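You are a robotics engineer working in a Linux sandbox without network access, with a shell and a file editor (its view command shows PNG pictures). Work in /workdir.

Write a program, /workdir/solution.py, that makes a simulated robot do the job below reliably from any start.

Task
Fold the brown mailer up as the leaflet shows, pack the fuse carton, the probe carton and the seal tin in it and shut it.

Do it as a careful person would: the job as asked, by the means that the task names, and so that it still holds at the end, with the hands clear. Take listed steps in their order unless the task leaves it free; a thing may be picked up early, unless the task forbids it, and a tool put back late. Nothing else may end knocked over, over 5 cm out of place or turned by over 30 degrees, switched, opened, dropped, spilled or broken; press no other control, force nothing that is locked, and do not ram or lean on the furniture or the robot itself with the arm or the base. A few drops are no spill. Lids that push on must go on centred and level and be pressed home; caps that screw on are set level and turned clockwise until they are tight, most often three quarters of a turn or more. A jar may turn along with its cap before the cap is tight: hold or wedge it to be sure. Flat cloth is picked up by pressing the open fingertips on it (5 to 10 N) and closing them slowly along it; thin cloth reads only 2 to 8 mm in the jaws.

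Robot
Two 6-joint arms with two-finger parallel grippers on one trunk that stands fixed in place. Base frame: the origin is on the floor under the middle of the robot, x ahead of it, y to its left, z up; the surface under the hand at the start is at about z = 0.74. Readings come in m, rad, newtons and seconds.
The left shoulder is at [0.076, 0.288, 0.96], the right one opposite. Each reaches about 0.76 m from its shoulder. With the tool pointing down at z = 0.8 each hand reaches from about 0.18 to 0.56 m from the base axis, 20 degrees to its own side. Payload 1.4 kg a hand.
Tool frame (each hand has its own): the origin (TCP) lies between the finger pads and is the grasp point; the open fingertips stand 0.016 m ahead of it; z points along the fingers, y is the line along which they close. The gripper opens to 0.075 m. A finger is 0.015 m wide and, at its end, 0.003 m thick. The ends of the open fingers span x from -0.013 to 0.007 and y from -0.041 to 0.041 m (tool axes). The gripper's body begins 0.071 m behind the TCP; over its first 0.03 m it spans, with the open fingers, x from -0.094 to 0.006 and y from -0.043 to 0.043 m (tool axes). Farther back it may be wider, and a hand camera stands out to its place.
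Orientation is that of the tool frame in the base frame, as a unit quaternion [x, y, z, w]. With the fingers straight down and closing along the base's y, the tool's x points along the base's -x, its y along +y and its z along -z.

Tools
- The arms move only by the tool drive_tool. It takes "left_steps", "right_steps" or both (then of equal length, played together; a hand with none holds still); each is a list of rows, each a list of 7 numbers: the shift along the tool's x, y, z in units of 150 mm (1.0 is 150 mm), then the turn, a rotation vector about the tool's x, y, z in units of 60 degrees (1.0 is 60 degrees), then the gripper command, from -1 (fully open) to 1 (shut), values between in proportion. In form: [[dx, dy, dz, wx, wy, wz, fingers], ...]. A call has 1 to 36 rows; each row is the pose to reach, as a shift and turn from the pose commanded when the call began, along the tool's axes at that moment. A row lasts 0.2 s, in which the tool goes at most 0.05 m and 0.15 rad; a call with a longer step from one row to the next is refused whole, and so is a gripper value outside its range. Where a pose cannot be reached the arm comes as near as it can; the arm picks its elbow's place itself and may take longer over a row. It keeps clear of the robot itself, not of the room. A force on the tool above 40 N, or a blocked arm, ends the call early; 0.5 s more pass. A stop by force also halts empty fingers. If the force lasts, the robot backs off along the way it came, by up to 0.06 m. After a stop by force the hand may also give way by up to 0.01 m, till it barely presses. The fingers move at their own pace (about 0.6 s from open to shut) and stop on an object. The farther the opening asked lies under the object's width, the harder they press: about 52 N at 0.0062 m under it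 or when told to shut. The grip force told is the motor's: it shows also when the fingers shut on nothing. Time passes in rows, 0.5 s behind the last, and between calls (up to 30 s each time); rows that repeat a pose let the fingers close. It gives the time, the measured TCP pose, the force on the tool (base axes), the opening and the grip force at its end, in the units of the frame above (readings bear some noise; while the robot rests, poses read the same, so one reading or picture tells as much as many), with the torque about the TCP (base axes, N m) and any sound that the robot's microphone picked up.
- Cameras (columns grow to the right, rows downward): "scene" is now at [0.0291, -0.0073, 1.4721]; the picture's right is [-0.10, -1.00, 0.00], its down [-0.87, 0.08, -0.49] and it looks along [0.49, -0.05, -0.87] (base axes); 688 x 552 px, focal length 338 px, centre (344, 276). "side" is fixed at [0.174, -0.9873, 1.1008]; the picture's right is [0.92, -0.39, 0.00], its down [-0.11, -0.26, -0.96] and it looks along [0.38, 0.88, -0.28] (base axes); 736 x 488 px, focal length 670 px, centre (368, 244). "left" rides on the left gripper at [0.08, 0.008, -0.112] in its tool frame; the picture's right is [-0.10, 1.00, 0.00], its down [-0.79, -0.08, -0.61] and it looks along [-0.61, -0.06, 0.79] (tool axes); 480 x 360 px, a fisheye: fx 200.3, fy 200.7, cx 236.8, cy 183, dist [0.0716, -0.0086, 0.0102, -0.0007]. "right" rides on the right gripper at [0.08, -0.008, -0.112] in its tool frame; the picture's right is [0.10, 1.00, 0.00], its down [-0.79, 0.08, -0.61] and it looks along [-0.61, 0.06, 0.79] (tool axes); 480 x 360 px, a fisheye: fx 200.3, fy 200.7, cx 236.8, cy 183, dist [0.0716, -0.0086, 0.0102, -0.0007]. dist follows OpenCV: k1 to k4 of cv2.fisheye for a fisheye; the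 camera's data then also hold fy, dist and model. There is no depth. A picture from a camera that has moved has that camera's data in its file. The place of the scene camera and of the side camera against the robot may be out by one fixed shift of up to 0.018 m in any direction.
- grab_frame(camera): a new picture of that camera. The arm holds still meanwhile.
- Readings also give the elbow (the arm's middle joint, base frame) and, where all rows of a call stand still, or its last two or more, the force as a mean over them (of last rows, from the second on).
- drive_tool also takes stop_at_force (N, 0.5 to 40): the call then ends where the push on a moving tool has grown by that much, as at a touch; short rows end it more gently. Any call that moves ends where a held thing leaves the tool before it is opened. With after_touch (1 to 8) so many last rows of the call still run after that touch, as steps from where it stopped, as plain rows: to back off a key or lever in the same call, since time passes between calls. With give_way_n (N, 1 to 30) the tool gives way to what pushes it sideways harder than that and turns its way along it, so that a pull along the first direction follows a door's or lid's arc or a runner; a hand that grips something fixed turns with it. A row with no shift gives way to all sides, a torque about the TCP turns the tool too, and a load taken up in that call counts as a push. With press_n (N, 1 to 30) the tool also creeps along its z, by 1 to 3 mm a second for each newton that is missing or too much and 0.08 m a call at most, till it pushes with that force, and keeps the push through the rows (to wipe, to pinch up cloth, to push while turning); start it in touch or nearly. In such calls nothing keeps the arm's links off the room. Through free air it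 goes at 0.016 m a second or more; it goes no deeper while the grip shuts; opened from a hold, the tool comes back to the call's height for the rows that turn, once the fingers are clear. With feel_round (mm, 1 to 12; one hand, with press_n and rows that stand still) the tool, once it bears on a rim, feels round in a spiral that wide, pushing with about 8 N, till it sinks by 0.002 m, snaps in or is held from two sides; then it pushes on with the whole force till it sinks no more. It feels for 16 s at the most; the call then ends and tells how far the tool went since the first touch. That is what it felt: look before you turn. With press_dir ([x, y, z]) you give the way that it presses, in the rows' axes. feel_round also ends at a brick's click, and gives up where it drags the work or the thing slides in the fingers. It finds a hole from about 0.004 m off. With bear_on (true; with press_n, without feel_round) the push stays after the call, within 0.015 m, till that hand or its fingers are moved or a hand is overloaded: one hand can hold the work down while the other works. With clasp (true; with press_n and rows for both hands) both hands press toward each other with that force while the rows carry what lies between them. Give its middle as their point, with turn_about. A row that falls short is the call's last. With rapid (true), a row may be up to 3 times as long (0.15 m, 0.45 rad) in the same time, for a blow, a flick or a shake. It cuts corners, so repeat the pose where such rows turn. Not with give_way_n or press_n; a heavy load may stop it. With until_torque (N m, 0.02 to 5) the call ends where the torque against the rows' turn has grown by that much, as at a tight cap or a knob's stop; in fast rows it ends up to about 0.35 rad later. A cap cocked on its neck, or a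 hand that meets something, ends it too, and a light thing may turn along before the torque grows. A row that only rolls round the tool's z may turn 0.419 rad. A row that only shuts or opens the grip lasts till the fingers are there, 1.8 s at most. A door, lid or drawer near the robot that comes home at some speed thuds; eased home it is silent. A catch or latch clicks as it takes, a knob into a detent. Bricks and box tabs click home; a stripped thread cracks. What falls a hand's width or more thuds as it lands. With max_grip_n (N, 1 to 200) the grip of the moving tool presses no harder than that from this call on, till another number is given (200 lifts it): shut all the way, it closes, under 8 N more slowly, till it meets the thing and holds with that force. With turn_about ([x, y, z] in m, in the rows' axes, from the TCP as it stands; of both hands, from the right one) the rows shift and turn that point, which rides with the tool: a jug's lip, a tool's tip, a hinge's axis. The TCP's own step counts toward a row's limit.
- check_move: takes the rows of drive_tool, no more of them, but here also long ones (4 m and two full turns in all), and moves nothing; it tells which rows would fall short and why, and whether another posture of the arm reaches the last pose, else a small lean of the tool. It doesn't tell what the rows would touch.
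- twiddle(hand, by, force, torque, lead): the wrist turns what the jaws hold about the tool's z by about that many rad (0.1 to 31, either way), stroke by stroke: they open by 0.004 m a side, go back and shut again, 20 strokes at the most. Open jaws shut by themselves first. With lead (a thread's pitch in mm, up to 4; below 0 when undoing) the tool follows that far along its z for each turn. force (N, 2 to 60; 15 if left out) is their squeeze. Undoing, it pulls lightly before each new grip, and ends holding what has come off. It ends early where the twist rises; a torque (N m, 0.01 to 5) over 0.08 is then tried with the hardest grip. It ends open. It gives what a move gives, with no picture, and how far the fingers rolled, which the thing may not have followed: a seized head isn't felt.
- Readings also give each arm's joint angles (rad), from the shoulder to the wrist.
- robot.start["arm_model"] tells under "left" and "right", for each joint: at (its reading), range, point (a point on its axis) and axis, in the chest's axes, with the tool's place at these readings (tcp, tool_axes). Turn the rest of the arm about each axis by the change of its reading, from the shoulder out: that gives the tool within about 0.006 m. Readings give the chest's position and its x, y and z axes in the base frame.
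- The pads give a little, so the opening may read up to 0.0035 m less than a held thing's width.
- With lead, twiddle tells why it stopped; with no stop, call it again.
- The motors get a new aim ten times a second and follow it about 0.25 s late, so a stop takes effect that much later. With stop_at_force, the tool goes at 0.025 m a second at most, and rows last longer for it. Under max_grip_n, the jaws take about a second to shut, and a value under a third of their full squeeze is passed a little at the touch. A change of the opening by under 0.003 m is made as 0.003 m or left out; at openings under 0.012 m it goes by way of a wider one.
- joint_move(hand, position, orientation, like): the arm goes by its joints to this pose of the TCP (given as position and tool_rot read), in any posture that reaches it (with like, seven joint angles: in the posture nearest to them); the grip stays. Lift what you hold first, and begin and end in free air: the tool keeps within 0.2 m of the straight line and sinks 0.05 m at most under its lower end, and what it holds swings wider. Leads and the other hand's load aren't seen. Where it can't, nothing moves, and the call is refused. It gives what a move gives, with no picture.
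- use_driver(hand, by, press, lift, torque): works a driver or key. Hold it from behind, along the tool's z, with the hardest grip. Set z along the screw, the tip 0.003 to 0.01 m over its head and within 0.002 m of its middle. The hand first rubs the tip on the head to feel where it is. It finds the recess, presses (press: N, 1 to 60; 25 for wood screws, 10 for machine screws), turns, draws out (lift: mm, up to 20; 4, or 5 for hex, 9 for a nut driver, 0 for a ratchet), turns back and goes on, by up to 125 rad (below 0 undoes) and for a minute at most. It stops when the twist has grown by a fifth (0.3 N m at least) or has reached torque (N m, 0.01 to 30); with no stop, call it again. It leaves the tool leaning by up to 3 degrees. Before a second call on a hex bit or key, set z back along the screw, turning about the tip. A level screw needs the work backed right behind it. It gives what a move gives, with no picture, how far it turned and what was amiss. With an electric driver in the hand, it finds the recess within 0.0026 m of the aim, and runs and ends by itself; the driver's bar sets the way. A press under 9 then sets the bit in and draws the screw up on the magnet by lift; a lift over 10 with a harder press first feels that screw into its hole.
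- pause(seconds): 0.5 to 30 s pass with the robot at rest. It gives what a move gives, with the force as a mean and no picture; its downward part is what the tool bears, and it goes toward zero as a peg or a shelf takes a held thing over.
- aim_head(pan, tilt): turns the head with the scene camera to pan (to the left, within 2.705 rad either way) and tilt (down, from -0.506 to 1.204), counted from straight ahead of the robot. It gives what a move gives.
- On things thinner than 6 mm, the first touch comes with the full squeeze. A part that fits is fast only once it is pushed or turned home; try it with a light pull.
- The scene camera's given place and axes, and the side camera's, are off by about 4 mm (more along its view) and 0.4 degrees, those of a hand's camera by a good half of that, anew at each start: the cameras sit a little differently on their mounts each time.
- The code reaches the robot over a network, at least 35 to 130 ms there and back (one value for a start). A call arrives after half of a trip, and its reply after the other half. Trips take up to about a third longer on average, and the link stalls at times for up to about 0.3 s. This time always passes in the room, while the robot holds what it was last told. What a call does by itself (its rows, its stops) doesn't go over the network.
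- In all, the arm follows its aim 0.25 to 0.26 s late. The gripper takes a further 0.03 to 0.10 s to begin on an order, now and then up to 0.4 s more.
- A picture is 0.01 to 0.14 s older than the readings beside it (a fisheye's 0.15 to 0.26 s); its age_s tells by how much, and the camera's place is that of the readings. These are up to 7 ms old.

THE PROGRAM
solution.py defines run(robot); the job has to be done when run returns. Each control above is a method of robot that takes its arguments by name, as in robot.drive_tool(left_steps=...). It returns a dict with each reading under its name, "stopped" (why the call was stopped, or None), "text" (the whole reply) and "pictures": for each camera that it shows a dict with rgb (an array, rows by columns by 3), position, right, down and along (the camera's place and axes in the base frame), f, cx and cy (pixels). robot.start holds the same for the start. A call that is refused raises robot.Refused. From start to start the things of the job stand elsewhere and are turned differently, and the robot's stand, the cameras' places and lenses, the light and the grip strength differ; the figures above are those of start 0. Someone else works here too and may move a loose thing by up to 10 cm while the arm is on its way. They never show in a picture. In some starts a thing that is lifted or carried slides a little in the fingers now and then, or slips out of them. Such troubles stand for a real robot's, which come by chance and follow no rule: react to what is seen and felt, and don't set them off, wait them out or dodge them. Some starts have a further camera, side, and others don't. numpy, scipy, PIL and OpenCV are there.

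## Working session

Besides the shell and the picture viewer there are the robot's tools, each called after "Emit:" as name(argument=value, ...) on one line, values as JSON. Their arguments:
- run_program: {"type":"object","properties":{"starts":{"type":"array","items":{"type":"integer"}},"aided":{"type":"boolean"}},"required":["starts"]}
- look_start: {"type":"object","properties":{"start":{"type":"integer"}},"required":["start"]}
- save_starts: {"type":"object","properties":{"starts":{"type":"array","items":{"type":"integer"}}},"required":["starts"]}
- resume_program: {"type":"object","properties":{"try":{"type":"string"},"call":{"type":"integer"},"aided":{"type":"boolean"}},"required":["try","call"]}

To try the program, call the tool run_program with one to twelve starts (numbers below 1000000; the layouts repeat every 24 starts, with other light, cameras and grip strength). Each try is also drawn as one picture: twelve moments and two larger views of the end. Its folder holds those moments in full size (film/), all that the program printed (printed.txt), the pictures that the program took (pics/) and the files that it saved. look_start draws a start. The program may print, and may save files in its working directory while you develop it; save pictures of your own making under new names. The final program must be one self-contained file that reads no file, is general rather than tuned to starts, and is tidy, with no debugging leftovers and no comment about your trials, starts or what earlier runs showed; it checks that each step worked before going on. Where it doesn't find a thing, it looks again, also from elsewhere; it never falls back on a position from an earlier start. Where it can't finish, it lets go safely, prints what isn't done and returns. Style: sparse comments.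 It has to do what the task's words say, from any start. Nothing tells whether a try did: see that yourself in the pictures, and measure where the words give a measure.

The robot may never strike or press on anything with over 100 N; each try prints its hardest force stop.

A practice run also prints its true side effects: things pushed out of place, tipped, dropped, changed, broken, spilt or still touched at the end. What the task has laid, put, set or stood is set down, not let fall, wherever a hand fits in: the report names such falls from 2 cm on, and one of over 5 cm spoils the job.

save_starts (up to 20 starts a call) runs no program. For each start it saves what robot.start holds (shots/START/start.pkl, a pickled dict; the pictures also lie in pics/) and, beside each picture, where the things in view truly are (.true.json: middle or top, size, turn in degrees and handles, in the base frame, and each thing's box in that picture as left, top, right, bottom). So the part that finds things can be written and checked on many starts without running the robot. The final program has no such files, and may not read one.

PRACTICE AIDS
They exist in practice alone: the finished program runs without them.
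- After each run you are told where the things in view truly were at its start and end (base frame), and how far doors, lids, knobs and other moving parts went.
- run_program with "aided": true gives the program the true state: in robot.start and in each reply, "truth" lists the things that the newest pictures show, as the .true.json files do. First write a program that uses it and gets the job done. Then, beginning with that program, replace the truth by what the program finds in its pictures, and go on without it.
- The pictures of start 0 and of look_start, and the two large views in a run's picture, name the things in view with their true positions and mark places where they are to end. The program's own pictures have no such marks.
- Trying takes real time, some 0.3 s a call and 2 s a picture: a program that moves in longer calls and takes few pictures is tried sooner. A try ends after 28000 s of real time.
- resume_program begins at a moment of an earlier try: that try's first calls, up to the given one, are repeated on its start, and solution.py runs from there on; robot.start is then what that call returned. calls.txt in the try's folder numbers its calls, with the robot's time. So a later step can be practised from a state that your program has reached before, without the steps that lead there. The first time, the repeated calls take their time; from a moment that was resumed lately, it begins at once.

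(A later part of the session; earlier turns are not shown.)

Emit:
run_program(starts=[1,2,3,4,5,6,12,13,14,15,18,19], aided=true)

```text
start 1: the program ran to its end; ended at 77 s after 41 calls; force stops 0; side effects: none; picture: runs/051_start1/film.png
truly, at the start (base frame, m): brown mailer middle [0.402, -0.114, 0.741], turned 134.0 degrees; fuse carton middle [0.393, 0.317, 0.748], turned -30.0 degrees; brown mailer inside top [0.4, -0.117, 0.743], turned 134.0 degrees; probe carton middle [0.301, 0.219, 0.75], turned 100.0 degrees; seal tin middle [0.355, -0.422, 0.748], turned -98.0 degrees; brown mailer back wall middle [0.334, -0.181, 0.741], turned to -0.0 degrees (shut 90.0, open 0.0); brown mailer lid middle [0.267, -0.246, 0.741], turned to -0.0 degrees (shut 90.0, open 0.0); brown mailer right front ear middle [0.384, 0.039, 0.741], turned to -0.0 degrees (shut 90.0, open 0.0); brown mailer right inner wall middle [0.258, 0.034, 0.741], turned to 0.0 degrees (shut 90.0, open 0.0); brown mailer right wall top middle [0.284, 0.007, 0.741], turned to 0.0 degrees (shut 90.0, open 0.0); brown mailer right outer wall middle [0.31, -0.019, 0.741], turned to 0.0 degrees (shut 90.0, open 0.0); brown mailer left lid wing middle [0.345, -0.327, 0.741], turned to 0.0 degrees (shut 90.0, open 0.0); brown mailer left back ear middle [0.421, -0.268, 0.741], turned to 0.0 degrees (shut 90.0, open 0.0); brown mailer tuck flap middle [0.202, -0.309, 0.741], turned to -0.0 degrees (shut 90.0, open 0.0); brown mailer right lid wing middle [0.188, -0.166, 0.741], turned to 0.0 degrees (shut 90.0, open 0.0); brown mailer right back ear middle [0.249, -0.092, 0.741], turned to 0.0 degrees (shut 90.0, open 0.0)
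truly, at the end (base frame, m): brown mailer middle [0.402, -0.114, 0.741], turned 134.0 degrees; fuse carton middle [0.393, 0.317, 0.748], turned -30.0 degrees; brown mailer inside top [0.4, -0.117, 0.743], turned 134.0 degrees; probe carton middle [0.301, 0.219, 0.75], turned 100.0 degrees; seal tin middle [0.355, -0.422, 0.748], turned -98.0 degrees; brown mailer tuck flap middle [0.202, -0.309, 0.741], turned to -0.0 degrees (shut 90.0, open 0.0); brown mailer left lid wing middle [0.345, -0.327, 0.741], turned to 0.0 degrees (shut 90.0, open 0.0); brown mailer lid middle [0.267, -0.246, 0.741], turned to -0.0 degrees (shut 90.0, open 0.0); brown mailer left back ear middle [0.421, -0.268, 0.741], turned to 0.0 degrees (shut 90.0, open 0.0); brown mailer back wall middle [0.334, -0.181, 0.741], turned to -0.0 degrees (shut 90.0, open 0.0); brown mailer right lid wing middle [0.188, -0.166, 0.741], turned to 0.0 degrees (shut 90.0, open 0.0)
truly, parts that move: brown mailer back wall turns from 90 (shut) to 0 (open) degrees: -0 at the start, -0 to -0 on the way, -0 at the end; brown mailer lid turns from 90 (shut) to 0 (open) degrees: -0 at the start, -0 to -0 on the way, -0 at the end; brown mailer right front ear turns from 90 (shut) to 0 (open) degrees: -0 at the start, -0 to -0 on the way, -0 at the end; brown mailer right inner wall turns from 90 (shut) to 0 (open) degrees: 0 at the start, 0 to 0 on the way, 0 at the end; brown mailer right wall top turns from 90 (shut) to 0 (open) degrees: 0 at the start, 0 to 0 on the way, 0 at the end; brown mailer right outer wall turns from 90 (shut) to 0 (open) degrees: 0 at the start, 0 to 0 on the way, 0 at the end; brown mailer left lid wing turns from 90 (shut) to 0 (open) degrees: 0 at the start, 0 to 0 on the way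, 0 at the end; brown mailer left back ear turns from 90 (shut) to 0 (open) degrees: 0 at the start, 0 to 0 on the way, 0 at the end

start 2: the program ran to its end; ended at 86 s after 41 calls; force stops 0; side effects: none; picture: runs/051_start2/film.png
truly, at the start (base frame, m): brown mailer middle [0.345, 0.052, 0.741], turned -113.0 degrees; fuse carton middle [0.29, 0.382, 0.748], turned 177.0 degrees; brown mailer inside top [0.348, 0.051, 0.743], turned -113.0 degrees; probe carton middle [0.638, 0.242, 0.75], turned 138.0 degrees; seal tin middle [0.507, -0.222, 0.748], turned 138.0 degrees; brown mailer left front ear middle [0.307, 0.202, 0.741], turned to -0.0 degrees (shut 90.0, open 0.0); brown mailer left outer wall middle [0.398, 0.174, 0.741], turned to 0.0 degrees (shut 90.0, open 0.0); brown mailer left wall top middle [0.412, 0.208, 0.741], turned to 0.0 degrees (shut 90.0, open 0.0); brown mailer left inner wall middle [0.427, 0.242, 0.741], turned to 0.0 degrees (shut 90.0, open 0.0); brown mailer right outer wall middle [0.292, -0.069, 0.741], turned to 0.0 degrees (shut 90.0, open 0.0); brown mailer right wall top middle [0.277, -0.104, 0.741], turned to 0.0 degrees (shut 90.0, open 0.0); brown mailer right front ear middle [0.21, -0.023, 0.741], turned to -0.0 degrees (shut 90.0, open 0.0); brown mailer right inner wall middle [0.262, -0.137, 0.741], turned to 0.0 degrees (shut 90.0, open 0.0); brown mailer front wall middle [0.257, 0.09, 0.741], turned to 0.0 degrees (shut 90.0, open 0.0); brown mailer right back ear middle [0.382, -0.098, 0.741], turned to 0.0 degrees (shut 90.0, open 0.0); brown mailer left back ear middle [0.48, 0.127, 0.741], turned to 0.0 degrees (shut 90.0, open 0.0)
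truly, at the end (base frame, m): brown mailer middle [0.345, 0.052, 0.741], turned -113.0 degrees; fuse carton middle [0.29, 0.382, 0.748], turned 177.0 degrees; brown mailer inside top [0.348, 0.051, 0.743], turned -113.0 degrees; probe carton middle [0.638, 0.242, 0.75], turned 138.0 degrees; seal tin middle [0.507, -0.222, 0.748], turned 138.0 degrees; brown mailer left front ear middle [0.307, 0.202, 0.741], turned to -0.0 degrees (shut 90.0, open 0.0); brown mailer left inner wall middle [0.427, 0.242, 0.741], turned to 0.0 degrees (shut 90.0, open 0.0); brown mailer left wall top middle [0.412, 0.208, 0.741], turned to 0.0 degrees (shut 90.0, open 0.0)
truly, parts that move: brown mailer left front ear turns from 90 (shut) to 0 (open) degrees: -0 at the start, -0 to -0 on the way, -0 at the end; brown mailer left outer wall turns from 90 (shut) to 0 (open) degrees: 0 at the start, 0 to 0 on the way, 0 at the end; brown mailer left wall top turns from 90 (shut) to 0 (open) degrees: 0 at the start, 0 to 0 on the way, 0 at the end; brown mailer left inner wall turns from 90 (shut) to 0 (open) degrees: 0 at the start, 0 to 0 on the way, 0 at the end; brown mailer right outer wall turns from 90 (shut) to 0 (open) degrees: 0 at the start, 0 to 0 on the way, 0 at the end; brown mailer right wall top turns from 90 (shut) to 0 (open) degrees: 0 at the start, 0 to 0 on the way, 0 at the end; brown mailer right front ear turns from 90 (shut) to 0 (open) degrees: -0 at the start, -0 to -0 on the way, -0 at the end; brown mailer right inner wall turns from 90 (shut) to 0 (open) degrees: 0 at the start, 0 to 0 on the way, 0 at the end

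start 3: the program ran to its end; ended at 70 s after 41 calls; force stops 0; side effects: none; picture: runs/051_start3/film.png
truly, at the start (base frame, m): brown mailer middle [0.464, 0.001, 0.741], turned -130.0 degrees; fuse carton middle [0.451, 0.272, 0.748], turned 155.0 degrees; brown mailer inside top [0.467, -0.001, 0.743], turned -130.0 degrees; probe carton middle [0.626, 0.303, 0.75], turned 82.0 degrees; seal tin middle [0.497, -0.43, 0.748], turned 77.0 degrees; brown mailer right front ear middle [0.313, -0.033, 0.741], turned to -0.0 degrees (shut 90.0, open 0.0); brown mailer right wall top middle [0.355, -0.13, 0.741], turned to 0.0 degrees (shut 90.0, open 0.0); brown mailer right inner wall middle [0.332, -0.158, 0.741], turned to 0.0 degrees (shut 90.0, open 0.0); brown mailer right outer wall middle [0.379, -0.101, 0.741], turned to 0.0 degrees (shut 90.0, open 0.0); brown mailer front wall middle [0.39, 0.062, 0.741], turned to 0.0 degrees (shut 90.0, open 0.0); brown mailer right back ear middle [0.458, -0.153, 0.741], turned to 0.0 degrees (shut 90.0, open 0.0); brown mailer back wall middle [0.537, -0.06, 0.741], turned to -0.0 degrees (shut 90.0, open 0.0); brown mailer right lid wing middle [0.538, -0.207, 0.741], turned to 0.0 degrees (shut 90.0, open 0.0); brown mailer left front ear middle [0.469, 0.156, 0.741], turned to -0.0 degrees (shut 90.0, open 0.0); brown mailer left outer wall middle [0.548, 0.103, 0.741], turned to 0.0 degrees (shut 90.0, open 0.0); brown mailer lid middle [0.61, -0.12, 0.741], turned to -0.0 degrees (shut 90.0, open 0.0)
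truly, at the end (base frame, m): brown mailer middle [0.464, 0.001, 0.741], turned -130.0 degrees; fuse carton middle [0.451, 0.272, 0.748], turned 155.0 degrees; brown mailer inside top [0.467, -0.001, 0.743], turned -130.0 degrees; probe carton middle [0.626, 0.303, 0.75], turned 82.0 degrees; seal tin middle [0.497, -0.43, 0.748], turned 77.0 degrees; brown mailer right inner wall middle [0.332, -0.158, 0.741], turned to 0.0 degrees (shut 90.0, open 0.0)
truly, parts that move: brown mailer right front ear turns from 90 (shut) to 0 (open) degrees: -0 at the start, -0 to -0 on the way, -0 at the end; brown mailer right wall top turns from 90 (shut) to 0 (open) degrees: 0 at the start, 0 to 0 on the way, 0 at the end; brown mailer right inner wall turns from 90 (shut) to 0 (open) degrees: 0 at the start, 0 to 0 on the way, 0 at the end; brown mailer right outer wall turns from 90 (shut) to 0 (open) degrees: 0 at the start, 0 to 0 on the way, 0 at the end; brown mailer front wall turns from 90 (shut) to 0 (open) degrees: 0 at the start, 0 to 0 on the way, 0 at the end; brown mailer right back ear turns from 90 (shut) to 0 (open) degrees: 0 at the start, 0 to 0 on the way, 0 at the end; brown mailer back wall turns from 90 (shut) to 0 (open) degrees: -0 at the start, -0 to -0 on the way, -0 at the end; brown mailer right lid wing turns from 90 (shut) to 0 (open) degrees: 0 at the start, 0 to 0 on the way, 0 at the end

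start 4: the program ran to its end; ended at 77 s after 41 calls; force stops 0; side effects: none; picture: runs/051_start4/film.png
truly, at the start (base frame, m): brown mailer middle [0.468, 0.086, 0.741], turned -168.0 degrees; fuse carton middle [0.368, 0.311, 0.748], turned 111.0 degrees; brown mailer inside top [0.469, 0.082, 0.743], turned -168.0 degrees; probe carton middle [0.265, 0.3, 0.75], turned -173.0 degrees; seal tin middle [0.284, -0.147, 0.748], turned 82.0 degrees; brown mailer right inner wall middle [0.266, 0.043, 0.741], turned to 0.0 degrees (shut 90.0, open 0.0); brown mailer right wall top middle [0.302, 0.051, 0.741], turned to 0.0 degrees (shut 90.0, open 0.0); brown mailer right back ear middle [0.368, -0.031, 0.741], turned to 0.0 degrees (shut 90.0, open 0.0); brown mailer right outer wall middle [0.339, 0.059, 0.741], turned to 0.0 degrees (shut 90.0, open 0.0); brown mailer right front ear middle [0.329, 0.153, 0.741], turned to -0.0 degrees (shut 90.0, open 0.0); brown mailer right lid wing middle [0.398, -0.123, 0.741], turned to 0.0 degrees (shut 90.0, open 0.0); brown mailer front wall middle [0.448, 0.179, 0.741], turned to 0.0 degrees (shut 90.0, open 0.0); brown mailer back wall middle [0.488, -0.007, 0.741], turned to -0.0 degrees (shut 90.0, open 0.0); brown mailer lid middle [0.508, -0.099, 0.741], turned to -0.0 degrees (shut 90.0, open 0.0); brown mailer left front ear middle [0.569, 0.204, 0.741], turned to -0.0 degrees (shut 90.0, open 0.0); brown mailer tuck flap middle [0.526, -0.187, 0.741], turned to -0.0 degrees (shut 90.0, open 0.0)
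truly, at the end (base frame, m): brown mailer middle [0.468, 0.086, 0.741], turned -168.0 degrees; fuse carton middle [0.368, 0.311, 0.748], turned 111.0 degrees; brown mailer inside top [0.469, 0.082, 0.743], turned -168.0 degrees; probe carton middle [0.265, 0.3, 0.75], turned -173.0 degrees; seal tin middle [0.284, -0.147, 0.748], turned 82.0 degrees; brown mailer right front ear middle [0.329, 0.153, 0.741], turned to -0.0 degrees (shut 90.0, open 0.0)
truly, parts that move: brown mailer right inner wall turns from 90 (shut) to 0 (open) degrees: 0 at the start, 0 to 0 on the way, 0 at the end; brown mailer right wall top turns from 90 (shut) to 0 (open) degrees: 0 at the start, 0 to 0 on the way, 0 at the end; brown mailer right back ear turns from 90 (shut) to 0 (open) degrees: 0 at the start, 0 to 0 on the way, 0 at the end; brown mailer right outer wall turns from 90 (shut) to 0 (open) degrees: 0 at the start, 0 to 0 on the way, 0 at the end; brown mailer right front ear turns from 90 (shut) to 0 (open) degrees: -0 at the start, -0 to -0 on the way, -0 at the end; brown mailer right lid wing turns from 90 (shut) to 0 (open) degrees: 0 at the start, 0 to 0 on the way, 0 at the end; brown mailer front wall turns from 90 (shut) to 0 (open) degrees: 0 at the start, 0 to 0 on the way, 0 at the end; brown mailer back wall turns from 90 (shut) to 0 (open) degrees: -0 at the start, -0 to -0 on the way, -0 at the end

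start 5: the program ran to its end; ended at 73 s after 39 calls; force stops 0; side effects: none; picture: runs/051_start5/film.png
truly, at the start (base frame, m): brown mailer middle [0.32, -0.07, 0.741], turned -81.0 degrees; fuse carton middle [0.407, 0.237, 0.748], turned 41.0 degrees; brown mailer inside top [0.324, -0.069, 0.743], turned -81.0 degrees; probe carton middle [0.556, 0.205, 0.75], turned -152.0 degrees; seal tin middle [0.392, -0.41, 0.748], turned 14.0 degrees; brown mailer right outer wall middle [0.342, -0.201, 0.741], turned to 0.0 degrees (shut 90.0, open 0.0); brown mailer left outer wall middle [0.299, 0.061, 0.741], turned to 0.0 degrees (shut 90.0, open 0.0); brown mailer left wall top middle [0.293, 0.098, 0.741], turned to 0.0 degrees (shut 90.0, open 0.0); brown mailer right wall top middle [0.348, -0.238, 0.741], turned to 0.0 degrees (shut 90.0, open 0.0); brown mailer left inner wall middle [0.287, 0.134, 0.741], turned to 0.0 degrees (shut 90.0, open 0.0); brown mailer right inner wall middle [0.354, -0.274, 0.741], turned to 0.0 degrees (shut 90.0, open 0.0); brown mailer left back ear middle [0.393, 0.066, 0.741], turned to 0.0 degrees (shut 90.0, open 0.0); brown mailer right front ear middle [0.247, -0.206, 0.741], turned to -0.0 degrees (shut 90.0, open 0.0); brown mailer right back ear middle [0.433, -0.175, 0.741], turned to 0.0 degrees (shut 90.0, open 0.0); brown mailer left front ear middle [0.207, 0.036, 0.741], turned to -0.0 degrees (shut 90.0, open 0.0); brown mailer front wall middle [0.226, -0.085, 0.741], turned to 0.0 degrees (shut 90.0, open 0.0)
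truly, at the end (base frame, m): brown mailer middle [0.32, -0.07, 0.741], turned -81.0 degrees; fuse carton middle [0.407, 0.237, 0.748], turned 41.0 degrees; brown mailer inside top [0.324, -0.069, 0.743], turned -81.0 degrees; probe carton middle [0.556, 0.205, 0.75], turned -152.0 degrees; seal tin middle [0.392, -0.41, 0.748], turned 14.0 degrees; brown mailer right inner wall middle [0.354, -0.274, 0.741], turned to 0.0 degrees (shut 90.0, open 0.0); brown mailer right wall top middle [0.348, -0.238, 0.741], turned to 0.0 degrees (shut 90.0, open 0.0); brown mailer right front ear middle [0.247, -0.206, 0.741], turned to -0.0 degrees (shut 90.0, open 0.0); brown mailer right outer wall middle [0.342, -0.201, 0.741], turned to 0.0 degrees (shut 90.0, open 0.0)
truly, parts that move: brown mailer right outer wall turns from 90 (shut) to 0 (open) degrees: 0 at the start, 0 to 0 on the way, 0 at the end; brown mailer left outer wall turns from 90 (shut) to 0 (open) degrees: 0 at the start, 0 to 0 on the way, 0 at the end; brown mailer left wall top turns from 90 (shut) to 0 (open) degrees: 0 at the start, 0 to 0 on the way, 0 at the end; brown mailer right wall top turns from 90 (shut) to 0 (open) degrees: 0 at the start, 0 to 0 on the way, 0 at the end; brown mailer left inner wall turns from 90 (shut) to 0 (open) degrees: 0 at the start, 0 to 0 on the way, 0 at the end; brown mailer right inner wall turns from 90 (shut) to 0 (open) degrees: 0 at the start, 0 to 0 on the way, 0 at the end; brown mailer left back ear turns from 90 (shut) to 0 (open) degrees: 0 at the start, 0 to 0 on the way, 0 at the end; brown mailer right front ear turns from 90 (shut) to 0 (open) degrees: -0 at the start, -0 to -0 on the way, -0 at the end

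start 6: the program ran to its end; ended at 71 s after 39 calls; force stops 0; side effects: none; picture: runs/051_start6/film.png
truly, at the start (base frame, m): brown mailer middle [0.402, -0.066, 0.741], turned -75.0 degrees; fuse carton middle [0.464, 0.174, 0.748], turned -93.0 degrees; brown mailer inside top [0.405, -0.065, 0.743], turned -75.0 degrees; probe carton middle [0.489, 0.39, 0.75], turned -74.0 degrees; seal tin middle [0.359, -0.39, 0.748], turned -78.0 degrees; brown mailer left inner wall middle [0.349, 0.134, 0.741], turned to 0.0 degrees (shut 90.0, open 0.0); brown mailer left wall top middle [0.358, 0.098, 0.741], turned to 0.0 degrees (shut 90.0, open 0.0); brown mailer left outer wall middle [0.368, 0.062, 0.741], turned to 0.0 degrees (shut 90.0, open 0.0); brown mailer left back ear middle [0.461, 0.077, 0.741], turned to 0.0 degrees (shut 90.0, open 0.0); brown mailer left front ear middle [0.279, 0.028, 0.741], turned to -0.0 degrees (shut 90.0, open 0.0); brown mailer right front ear middle [0.342, -0.208, 0.741], turned to -0.0 degrees (shut 90.0, open 0.0); brown mailer front wall middle [0.31, -0.09, 0.741], turned to 0.0 degrees (shut 90.0, open 0.0); brown mailer left lid wing middle [0.556, 0.092, 0.741], turned to 0.0 degrees (shut 90.0, open 0.0); brown mailer right outer wall middle [0.436, -0.194, 0.741], turned to 0.0 degrees (shut 90.0, open 0.0); brown mailer right wall top middle [0.445, -0.23, 0.741], turned to 0.0 degrees (shut 90.0, open 0.0); brown mailer back wall middle [0.494, -0.041, 0.741], turned to -0.0 degrees (shut 90.0, open 0.0)
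truly, at the end (base frame, m): brown mailer middle [0.402, -0.066, 0.741], turned -75.0 degrees; fuse carton middle [0.464, 0.174, 0.748], turned -93.0 degrees; brown mailer inside top [0.405, -0.065, 0.743], turned -75.0 degrees; probe carton middle [0.489, 0.39, 0.75], turned -74.0 degrees; seal tin middle [0.359, -0.39, 0.748], turned -78.0 degrees; brown mailer right front ear middle [0.342, -0.208, 0.741], turned to -0.0 degrees (shut 90.0, open 0.0); brown mailer right inner wall middle [0.455, -0.266, 0.741], turned to 0.0 degrees (shut 90.0, open 0.0); brown mailer right wall top middle [0.445, -0.23, 0.741], turned to 0.0 degrees (shut 90.0, open 0.0)
truly, parts that move: brown mailer left inner wall turns from 90 (shut) to 0 (open) degrees: 0 at the start, 0 to 0 on the way, 0 at the end; brown mailer left wall top turns from 90 (shut) to 0 (open) degrees: 0 at the start, 0 to 0 on the way, 0 at the end; brown mailer left outer wall turns from 90 (shut) to 0 (open) degrees: 0 at the start, 0 to 0 on the way, 0 at the end; brown mailer left back ear turns from 90 (shut) to 0 (open) degrees: 0 at the start, 0 to 0 on the way, 0 at the end; brown mailer left front ear turns from 90 (shut) to 0 (open) degrees: -0 at the start, -0 to -0 on the way, -0 at the end; brown mailer right front ear turns from 90 (shut) to 0 (open) degrees: -0 at the start, -0 to -0 on the way, -0 at the end; brown mailer front wall turns from 90 (shut) to 0 (open) degrees: 0 at the start, 0 to 0 on the way, 0 at the end; brown mailer left lid wing turns from 90 (shut) to 0 (open) degrees: 0 at the start, 0 to 0 on the way, 0 at the end

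start 12: the program ran to its end; ended at 82 s after 41 calls; force stops 0; side effects: none; picture: runs/051_start12/film.png
truly, at the start (base frame, m): brown mailer middle [0.514, -0.094, 0.741], turned 140.0 degrees; fuse carton middle [0.332, 0.157, 0.748], turned -5.0 degrees; brown mailer inside top [0.511, -0.097, 0.743], turned 140.0 degrees; probe carton middle [0.373, 0.347, 0.75], turned -31.0 degrees; seal tin middle [0.367, -0.457, 0.748], turned -140.0 degrees; brown mailer right lid wing middle [0.306, -0.168, 0.741], turned to 0.0 degrees (shut 90.0, open 0.0); brown mailer lid middle [0.392, -0.24, 0.741], turned to -0.0 degrees (shut 90.0, open 0.0); brown mailer right inner wall middle [0.355, 0.038, 0.741], turned to 0.0 degrees (shut 90.0, open 0.0); brown mailer right back ear middle [0.359, -0.088, 0.741], turned to 0.0 degrees (shut 90.0, open 0.0); brown mailer back wall middle [0.452, -0.168, 0.741], turned to -0.0 degrees (shut 90.0, open 0.0); brown mailer right wall top middle [0.383, 0.014, 0.741], turned to 0.0 degrees (shut 90.0, open 0.0); brown mailer tuck flap middle [0.335, -0.309, 0.741], turned to -0.0 degrees (shut 90.0, open 0.0); brown mailer right outer wall middle [0.412, -0.01, 0.741], turned to 0.0 degrees (shut 90.0, open 0.0); brown mailer right front ear middle [0.48, 0.056, 0.741], turned to -0.0 degrees (shut 90.0, open 0.0); brown mailer left lid wing middle [0.478, -0.312, 0.741], turned to 0.0 degrees (shut 90.0, open 0.0); brown mailer left back ear middle [0.547, -0.245, 0.741], turned to 0.0 degrees (shut 90.0, open 0.0)
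truly, at the end (base frame, m): brown mailer middle [0.514, -0.094, 0.741], turned 140.0 degrees; fuse carton middle [0.332, 0.157, 0.748], turned -5.0 degrees; brown mailer inside top [0.511, -0.097, 0.743], turned 140.0 degrees; probe carton middle [0.373, 0.347, 0.75], turned -31.0 degrees; seal tin middle [0.367, -0.457, 0.748], turned -140.0 degrees; brown mailer tuck flap middle [0.335, -0.309, 0.741], turned to -0.0 degrees (shut 90.0, open 0.0); brown mailer left lid wing middle [0.478, -0.312, 0.741], turned to 0.0 degrees (shut 90.0, open 0.0); brown mailer lid middle [0.392, -0.24, 0.741], turned to -0.0 degrees (shut 90.0, open 0.0); brown mailer right lid wing middle [0.306, -0.168, 0.741], turned to 0.0 degrees (shut 90.0, open 0.0)
truly, parts that move: brown mailer right lid wing turns from 90 (shut) to 0 (open) degrees: 0 at the start, 0 to 0 on the way, 0 at the end; brown mailer lid turns from 90 (shut) to 0 (open) degrees: -0 at the start, -0 to -0 on the way, -0 at the end; brown mailer right inner wall turns from 90 (shut) to 0 (open) degrees: 0 at the start, 0 to 0 on the way, 0 at the end; brown mailer right back ear turns from 90 (shut) to 0 (open) degrees: 0 at the start, 0 to 0 on the way, 0 at the end; brown mailer back wall turns from 90 (shut) to 0 (open) degrees: -0 at the start, -0 to -0 on the way, -0 at the end; brown mailer right wall top turns from 90 (shut) to 0 (open) degrees: 0 at the start, 0 to 0 on the way, 0 at the end; brown mailer tuck flap turns from 90 (shut) to 0 (open) degrees: -0 at the start, -0 to -0 on the way, -0 at the end; brown mailer right outer wall turns from 90 (shut) to 0 (open) degrees: 0 at the start, 0 to 0 on the way, 0 at the end

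start 13: the program ran to its end; ended at 81 s after 41 calls; force stops 0; side effects: none; picture: runs/051_start13/film.png
truly, at the start (base frame, m): brown mailer middle [0.486, 0.099, 0.741], turned 144.0 degrees; fuse carton middle [0.412, 0.351, 0.748], turned -171.0 degrees; brown mailer inside top [0.483, 0.096, 0.743], turned 144.0 degrees; probe carton middle [0.362, 0.468, 0.75], turned 24.0 degrees; seal tin middle [0.219, -0.217, 0.748], turned 145.0 degrees; brown mailer right lid wing middle [0.282, 0.013, 0.741], turned to 0.0 degrees (shut 90.0, open 0.0); brown mailer lid middle [0.373, -0.053, 0.741], turned to -0.0 degrees (shut 90.0, open 0.0); brown mailer tuck flap middle [0.319, -0.126, 0.741], turned to -0.0 degrees (shut 90.0, open 0.0); brown mailer right back ear middle [0.331, 0.096, 0.741], turned to 0.0 degrees (shut 90.0, open 0.0); brown mailer back wall middle [0.429, 0.022, 0.741], turned to -0.0 degrees (shut 90.0, open 0.0); brown mailer right inner wall middle [0.319, 0.222, 0.741], turned to 0.0 degrees (shut 90.0, open 0.0); brown mailer right wall top middle [0.349, 0.2, 0.741], turned to 0.0 degrees (shut 90.0, open 0.0); brown mailer right outer wall middle [0.379, 0.178, 0.741], turned to 0.0 degrees (shut 90.0, open 0.0); brown mailer left lid wing middle [0.463, -0.12, 0.741], turned to 0.0 degrees (shut 90.0, open 0.0); brown mailer right front ear middle [0.443, 0.248, 0.741], turned to -0.0 degrees (shut 90.0, open 0.0); brown mailer left back ear middle [0.528, -0.049, 0.741], turned to 0.0 degrees (shut 90.0, open 0.0)
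truly, at the end (base frame, m): brown mailer middle [0.486, 0.099, 0.741], turned 144.0 degrees; fuse carton middle [0.412, 0.351, 0.748], turned -171.0 degrees; brown mailer inside top [0.483, 0.096, 0.743], turned 144.0 degrees; probe carton middle [0.362, 0.468, 0.75], turned 24.0 degrees; seal tin middle [0.219, -0.217, 0.748], turned 145.0 degrees; brown mailer right inner wall middle [0.319, 0.222, 0.741], turned to 0.0 degrees (shut 90.0, open 0.0); brown mailer right wall top middle [0.349, 0.2, 0.741], turned to 0.0 degrees (shut 90.0, open 0.0); brown mailer right front ear middle [0.443, 0.248, 0.741], turned to -0.0 degrees (shut 90.0, open 0.0)
truly, parts that move: brown mailer right lid wing turns from 90 (shut) to 0 (open) degrees: 0 at the start, 0 to 0 on the way, 0 at the end; brown mailer lid turns from 90 (shut) to 0 (open) degrees: -0 at the start, -0 to -0 on the way, -0 at the end; brown mailer tuck flap turns from 90 (shut) to 0 (open) degrees: -0 at the start, -0 to -0 on the way, -0 at the end; brown mailer right back ear turns from 90 (shut) to 0 (open) degrees: 0 at the start, 0 to 0 on the way, 0 at the end; brown mailer back wall turns from 90 (shut) to 0 (open) degrees: -0 at the start, -0 to -0 on the way, -0 at the end; brown mailer right inner wall turns from 90 (shut) to 0 (open) degrees: 0 at the start, 0 to 0 on the way, 0 at the end; brown mailer right wall top turns from 90 (shut) to 0 (open) degrees: 0 at the start, 0 to 0 on the way, 0 at the end; brown mailer right outer wall turns from 90 (shut) to 0 (open) degrees: 0 at the start, 0 to 0 on the way, 0 at the end

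start 14: the program ran to its end; ended at 68 s after 41 calls; force stops 0; side effects: none; picture: runs/051_start14/film.png
truly, at the start (base frame, m): brown mailer middle [0.51, 0.025, 0.741], turned 178.0 degrees; fuse carton middle [0.505, 0.334, 0.748], turned -112.0 degrees; brown mailer inside top [0.51, 0.021, 0.743], turned 178.0 degrees; probe carton middle [0.366, 0.347, 0.75], turned -9.0 degrees; seal tin middle [0.377, -0.382, 0.748], turned -16.0 degrees; brown mailer right back ear middle [0.385, -0.066, 0.741], turned to 0.0 degrees (shut 90.0, open 0.0); brown mailer right lid wing middle [0.392, -0.162, 0.741], turned to 0.0 degrees (shut 90.0, open 0.0); brown mailer right inner wall middle [0.303, 0.03, 0.741], turned to 0.0 degrees (shut 90.0, open 0.0); brown mailer right wall top middle [0.34, 0.029, 0.741], turned to 0.0 degrees (shut 90.0, open 0.0); brown mailer right outer wall middle [0.378, 0.028, 0.741], turned to 0.0 degrees (shut 90.0, open 0.0); brown mailer lid middle [0.505, -0.165, 0.741], turned to -0.0 degrees (shut 90.0, open 0.0); brown mailer back wall middle [0.507, -0.071, 0.741], turned to -0.0 degrees (shut 90.0, open 0.0); brown mailer tuck flap middle [0.502, -0.255, 0.741], turned to -0.0 degrees (shut 90.0, open 0.0); brown mailer right front ear middle [0.39, 0.122, 0.741], turned to -0.0 degrees (shut 90.0, open 0.0); brown mailer left lid wing middle [0.617, -0.168, 0.741], turned to 0.0 degrees (shut 90.0, open 0.0); brown mailer front wall middle [0.513, 0.12, 0.741], turned to 0.0 degrees (shut 90.0, open 0.0)
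truly, at the end (base frame, m): brown mailer middle [0.51, 0.025, 0.741], turned 178.0 degrees; fuse carton middle [0.505, 0.334, 0.748], turned -112.0 degrees; brown mailer inside top [0.51, 0.021, 0.743], turned 178.0 degrees; probe carton middle [0.366, 0.347, 0.75], turned -9.0 degrees; seal tin middle [0.377, -0.382, 0.748], turned -16.0 degrees
truly, parts that move: brown mailer right back ear turns from 90 (shut) to 0 (open) degrees: 0 at the start, 0 to 0 on the way, 0 at the end; brown mailer right lid wing turns from 90 (shut) to 0 (open) degrees: 0 at the start, 0 to 0 on the way, 0 at the end; brown mailer right inner wall turns from 90 (shut) to 0 (open) degrees: 0 at the start, 0 to 0 on the way, 0 at the end; brown mailer right wall top turns from 90 (shut) to 0 (open) degrees: 0 at the start, 0 to 0 on the way, 0 at the end; brown mailer right outer wall turns from 90 (shut) to 0 (open) degrees: 0 at the start, 0 to 0 on the way, 0 at the end; brown mailer lid turns from 90 (shut) to 0 (open) degrees: -0 at the start, -0 to -0 on the way, -0 at the end; brown mailer back wall turns from 90 (shut) to 0 (open) degrees: -0 at the start, -0 to -0 on the way, -0 at the end; brown mailer tuck flap turns from 90 (shut) to 0 (open) degrees: -0 at the start, -0 to -0 on the way, -0 at the end

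start 15: the program ran to its end; ended at 75 s after 41 calls; force stops 0; side effects: none; picture: runs/051_start15/film.png
truly, at the start (base frame, m): brown mailer middle [0.393, 0.013, 0.741], turned -17.0 degrees; fuse carton middle [0.236, 0.221, 0.748], turned -16.0 degrees; brown mailer inside top [0.394, 0.017, 0.743], turned -17.0 degrees; probe carton middle [0.251, 0.372, 0.75], turned -53.0 degrees; seal tin middle [0.33, -0.198, 0.748], turned 59.0 degrees; brown mailer front wall middle [0.366, -0.078, 0.741], turned to 0.0 degrees (shut 90.0, open 0.0); brown mailer left front ear middle [0.249, -0.043, 0.741], turned to -0.0 degrees (shut 90.0, open 0.0); brown mailer left lid wing middle [0.339, 0.227, 0.741], turned to 0.0 degrees (shut 90.0, open 0.0); brown mailer tuck flap middle [0.472, 0.281, 0.741], turned to -0.0 degrees (shut 90.0, open 0.0); brown mailer left outer wall middle [0.266, 0.051, 0.741], turned to 0.0 degrees (shut 90.0, open 0.0); brown mailer lid middle [0.447, 0.195, 0.741], turned to -0.0 degrees (shut 90.0, open 0.0); brown mailer right front ear middle [0.483, -0.112, 0.741], turned to -0.0 degrees (shut 90.0, open 0.0); brown mailer left wall top middle [0.23, 0.061, 0.741], turned to 0.0 degrees (shut 90.0, open 0.0); brown mailer left back ear middle [0.302, 0.138, 0.741], turned to 0.0 degrees (shut 90.0, open 0.0); brown mailer left inner wall middle [0.195, 0.072, 0.741], turned to 0.0 degrees (shut 90.0, open 0.0); brown mailer right outer wall middle [0.52, -0.025, 0.741], turned to 0.0 degrees (shut 90.0, open 0.0)
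truly, at the end (base frame, m): brown mailer middle [0.393, 0.013, 0.741], turned -17.0 degrees; fuse carton middle [0.236, 0.221, 0.748], turned -16.0 degrees; brown mailer inside top [0.394, 0.017, 0.743], turned -17.0 degrees; probe carton middle [0.251, 0.372, 0.75], turned -53.0 degrees; seal tin middle [0.33, -0.198, 0.748], turned 59.0 degrees; brown mailer left lid wing middle [0.339, 0.227, 0.741], turned to 0.0 degrees (shut 90.0, open 0.0); brown mailer tuck flap middle [0.472, 0.281, 0.741], turned to -0.0 degrees (shut 90.0, open 0.0)
truly, parts that move: brown mailer front wall turns from 90 (shut) to 0 (open) degrees: 0 at the start, 0 to 0 on the way, 0 at the end; brown mailer left front ear turns from 90 (shut) to 0 (open) degrees: -0 at the start, -0 to -0 on the way, -0 at the end; brown mailer left lid wing turns from 90 (shut) to 0 (open) degrees: 0 at the start, 0 to 0 on the way, 0 at the end; brown mailer tuck flap turns from 90 (shut) to 0 (open) degrees: -0 at the start, -0 to -0 on the way, -0 at the end; brown mailer left outer wall turns from 90 (shut) to 0 (open) degrees: 0 at the start, 0 to 0 on the way, 0 at the end; brown mailer lid turns from 90 (shut) to 0 (open) degrees: -0 at the start, -0 to -0 on the way, -0 at the end; brown mailer right front ear turns from 90 (shut) to 0 (open) degrees: -0 at the start, -0 to -0 on the way, -0 at the end; brown mailer left wall top turns from 90 (shut) to 0 (open) degrees: 0 at the start, 0 to 0 on the way, 0 at the end

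start 18: the program ran to its end; ended at 76 s after 39 calls; force stops 0; side effects: none; picture: runs/051_start18/film.png
truly, at the start (base frame, m): brown mailer middle [0.391, 0.224, 0.741], turned -150.0 degrees; fuse carton middle [0.268, 0.389, 0.748], turned -55.0 degrees; brown mailer inside top [0.393, 0.22, 0.743], turned -150.0 degrees; probe carton middle [0.345, 0.532, 0.75], turned 27.0 degrees; seal tin middle [0.313, -0.204, 0.748], turned -101.0 degrees; brown mailer right back ear middle [0.333, 0.08, 0.741], turned to 0.0 degrees (shut 90.0, open 0.0); brown mailer right inner wall middle [0.213, 0.119, 0.741], turned to 0.0 degrees (shut 90.0, open 0.0); brown mailer right wall top middle [0.245, 0.138, 0.741], turned to 0.0 degrees (shut 90.0, open 0.0); brown mailer right lid wing middle [0.39, 0.003, 0.741], turned to 0.0 degrees (shut 90.0, open 0.0); brown mailer right outer wall middle [0.277, 0.157, 0.741], turned to 0.0 degrees (shut 90.0, open 0.0); brown mailer right front ear middle [0.238, 0.243, 0.741], turned to -0.0 degrees (shut 90.0, open 0.0); brown mailer front wall middle [0.343, 0.306, 0.741], turned to 0.0 degrees (shut 90.0, open 0.0); brown mailer back wall middle [0.44, 0.141, 0.741], turned to -0.0 degrees (shut 90.0, open 0.0); brown mailer lid middle [0.487, 0.06, 0.741], turned to -0.0 degrees (shut 90.0, open 0.0); brown mailer left front ear middle [0.449, 0.367, 0.741], turned to -0.0 degrees (shut 90.0, open 0.0); brown mailer tuck flap middle [0.533, -0.018, 0.741], turned to -0.0 degrees (shut 90.0, open 0.0)
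truly, at the end (base frame, m): brown mailer middle [0.391, 0.224, 0.741], turned -150.0 degrees; fuse carton middle [0.268, 0.389, 0.748], turned -55.0 degrees; brown mailer inside top [0.393, 0.22, 0.743], turned -150.0 degrees; probe carton middle [0.345, 0.532, 0.75], turned 27.0 degrees; seal tin middle [0.313, -0.204, 0.748], turned -101.0 degrees; brown mailer front wall middle [0.343, 0.306, 0.741], turned to 0.0 degrees (shut 90.0, open 0.0); brown mailer left front ear middle [0.449, 0.367, 0.741], turned to -0.0 degrees (shut 90.0, open 0.0); brown mailer right front ear middle [0.238, 0.243, 0.741], turned to -0.0 degrees (shut 90.0, open 0.0); brown mailer left outer wall middle [0.506, 0.291, 0.741], turned to 0.0 degrees (shut 90.0, open 0.0); brown mailer right outer wall middle [0.277, 0.157, 0.741], turned to 0.0 degrees (shut 90.0, open 0.0); brown mailer left wall top middle [0.538, 0.31, 0.741], turned to 0.0 degrees (shut 90.0, open 0.0)
truly, parts that move: brown mailer right back ear turns from 90 (shut) to 0 (open) degrees: 0 at the start, 0 to 0 on the way, 0 at the end; brown mailer right inner wall turns from 90 (shut) to 0 (open) degrees: 0 at the start, 0 to 0 on the way, 0 at the end; brown mailer right wall top turns from 90 (shut) to 0 (open) degrees: 0 at the start, 0 to 0 on the way, 0 at the end; brown mailer right lid wing turns from 90 (shut) to 0 (open) degrees: 0 at the start, 0 to 0 on the way, 0 at the end; brown mailer right outer wall turns from 90 (shut) to 0 (open) degrees: 0 at the start, 0 to 0 on the way, 0 at the end; brown mailer right front ear turns from 90 (shut) to 0 (open) degrees: -0 at the start, -0 to -0 on the way, -0 at the end; brown mailer front wall turns from 90 (shut) to 0 (open) degrees: 0 at the start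, 0 to 0 on the way, 0 at the end; brown mailer back wall turns from 90 (shut) to 0 (open) degrees: -0 at the start, -0 to -0 on the way, -0 at the end

start 19: the program ran to its end; ended at 85 s after 41 calls; force stops 0; side effects: none; picture: runs/051_start19/film.png
truly, at the start (base frame, m): brown mailer middle [0.278, 0.003, 0.741], turned -75.0 degrees; fuse carton middle [0.453, 0.321, 0.748], turned -14.0 degrees; brown mailer inside top [0.282, 0.004, 0.743], turned -75.0 degrees; probe carton middle [0.348, 0.258, 0.75], turned -158.0 degrees; seal tin middle [0.326, -0.331, 0.748], turned 102.0 degrees; brown mailer front wall middle [0.186, -0.021, 0.741], turned to 0.0 degrees (shut 90.0, open 0.0); brown mailer right outer wall middle [0.312, -0.125, 0.741], turned to 0.0 degrees (shut 90.0, open 0.0); brown mailer right front ear middle [0.218, -0.139, 0.741], turned to -0.0 degrees (shut 90.0, open 0.0); brown mailer right wall top middle [0.321, -0.161, 0.741], turned to 0.0 degrees (shut 90.0, open 0.0); brown mailer back wall middle [0.371, 0.028, 0.741], turned to -0.0 degrees (shut 90.0, open 0.0); brown mailer right back ear middle [0.4, -0.091, 0.741], turned to 0.0 degrees (shut 90.0, open 0.0); brown mailer right inner wall middle [0.33, -0.196, 0.741], turned to 0.0 degrees (shut 90.0, open 0.0); brown mailer left outer wall middle [0.245, 0.132, 0.741], turned to 0.0 degrees (shut 90.0, open 0.0); brown mailer left wall top middle [0.235, 0.168, 0.741], turned to 0.0 degrees (shut 90.0, open 0.0); brown mailer left front ear middle [0.156, 0.098, 0.741], turned to -0.0 degrees (shut 90.0, open 0.0); brown mailer left back ear middle [0.338, 0.146, 0.741], turned to 0.0 degrees (shut 90.0, open 0.0)
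truly, at the end (base frame, m): brown mailer middle [0.278, 0.003, 0.741], turned -75.0 degrees; fuse carton middle [0.453, 0.321, 0.748], turned -14.0 degrees; brown mailer inside top [0.282, 0.004, 0.743], turned -75.0 degrees; probe carton middle [0.348, 0.258, 0.75], turned -158.0 degrees; seal tin middle [0.326, -0.331, 0.748], turned 102.0 degrees; brown mailer left inner wall middle [0.226, 0.203, 0.741], turned to 0.0 degrees (shut 90.0, open 0.0); brown mailer right inner wall middle [0.33, -0.196, 0.741], turned to 0.0 degrees (shut 90.0, open 0.0); brown mailer left wall top middle [0.235, 0.168, 0.741], turned to 0.0 degrees (shut 90.0, open 0.0)
truly, parts that move: brown mailer front wall turns from 90 (shut) to 0 (open) degrees: 0 at the start, 0 to 0 on the way, 0 at the end; brown mailer right outer wall turns from 90 (shut) to 0 (open) degrees: 0 at the start, 0 to 0 on the way, 0 at the end; brown mailer right front ear turns from 90 (shut) to 0 (open) degrees: -0 at the start, -0 to -0 on the way, -0 at the end; brown mailer right wall top turns from 90 (shut) to 0 (open) degrees: 0 at the start, 0 to 0 on the way, 0 at the end; brown mailer back wall turns from 90 (shut) to 0 (open) degrees: -0 at the start, -0 to -0 on the way, -0 at the end; brown mailer right back ear turns from 90 (shut) to 0 (open) degrees: 0 at the start, 0 to 0 on the way, 0 at the end; brown mailer right inner wall turns from 90 (shut) to 0 (open) degrees: 0 at the start, 0 to 0 on the way, 0 at the end; brown mailer left outer wall turns from 90 (shut) to 0 (open) degrees: 0 at the start, 0 to 0 on the way, 0 at the end
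```

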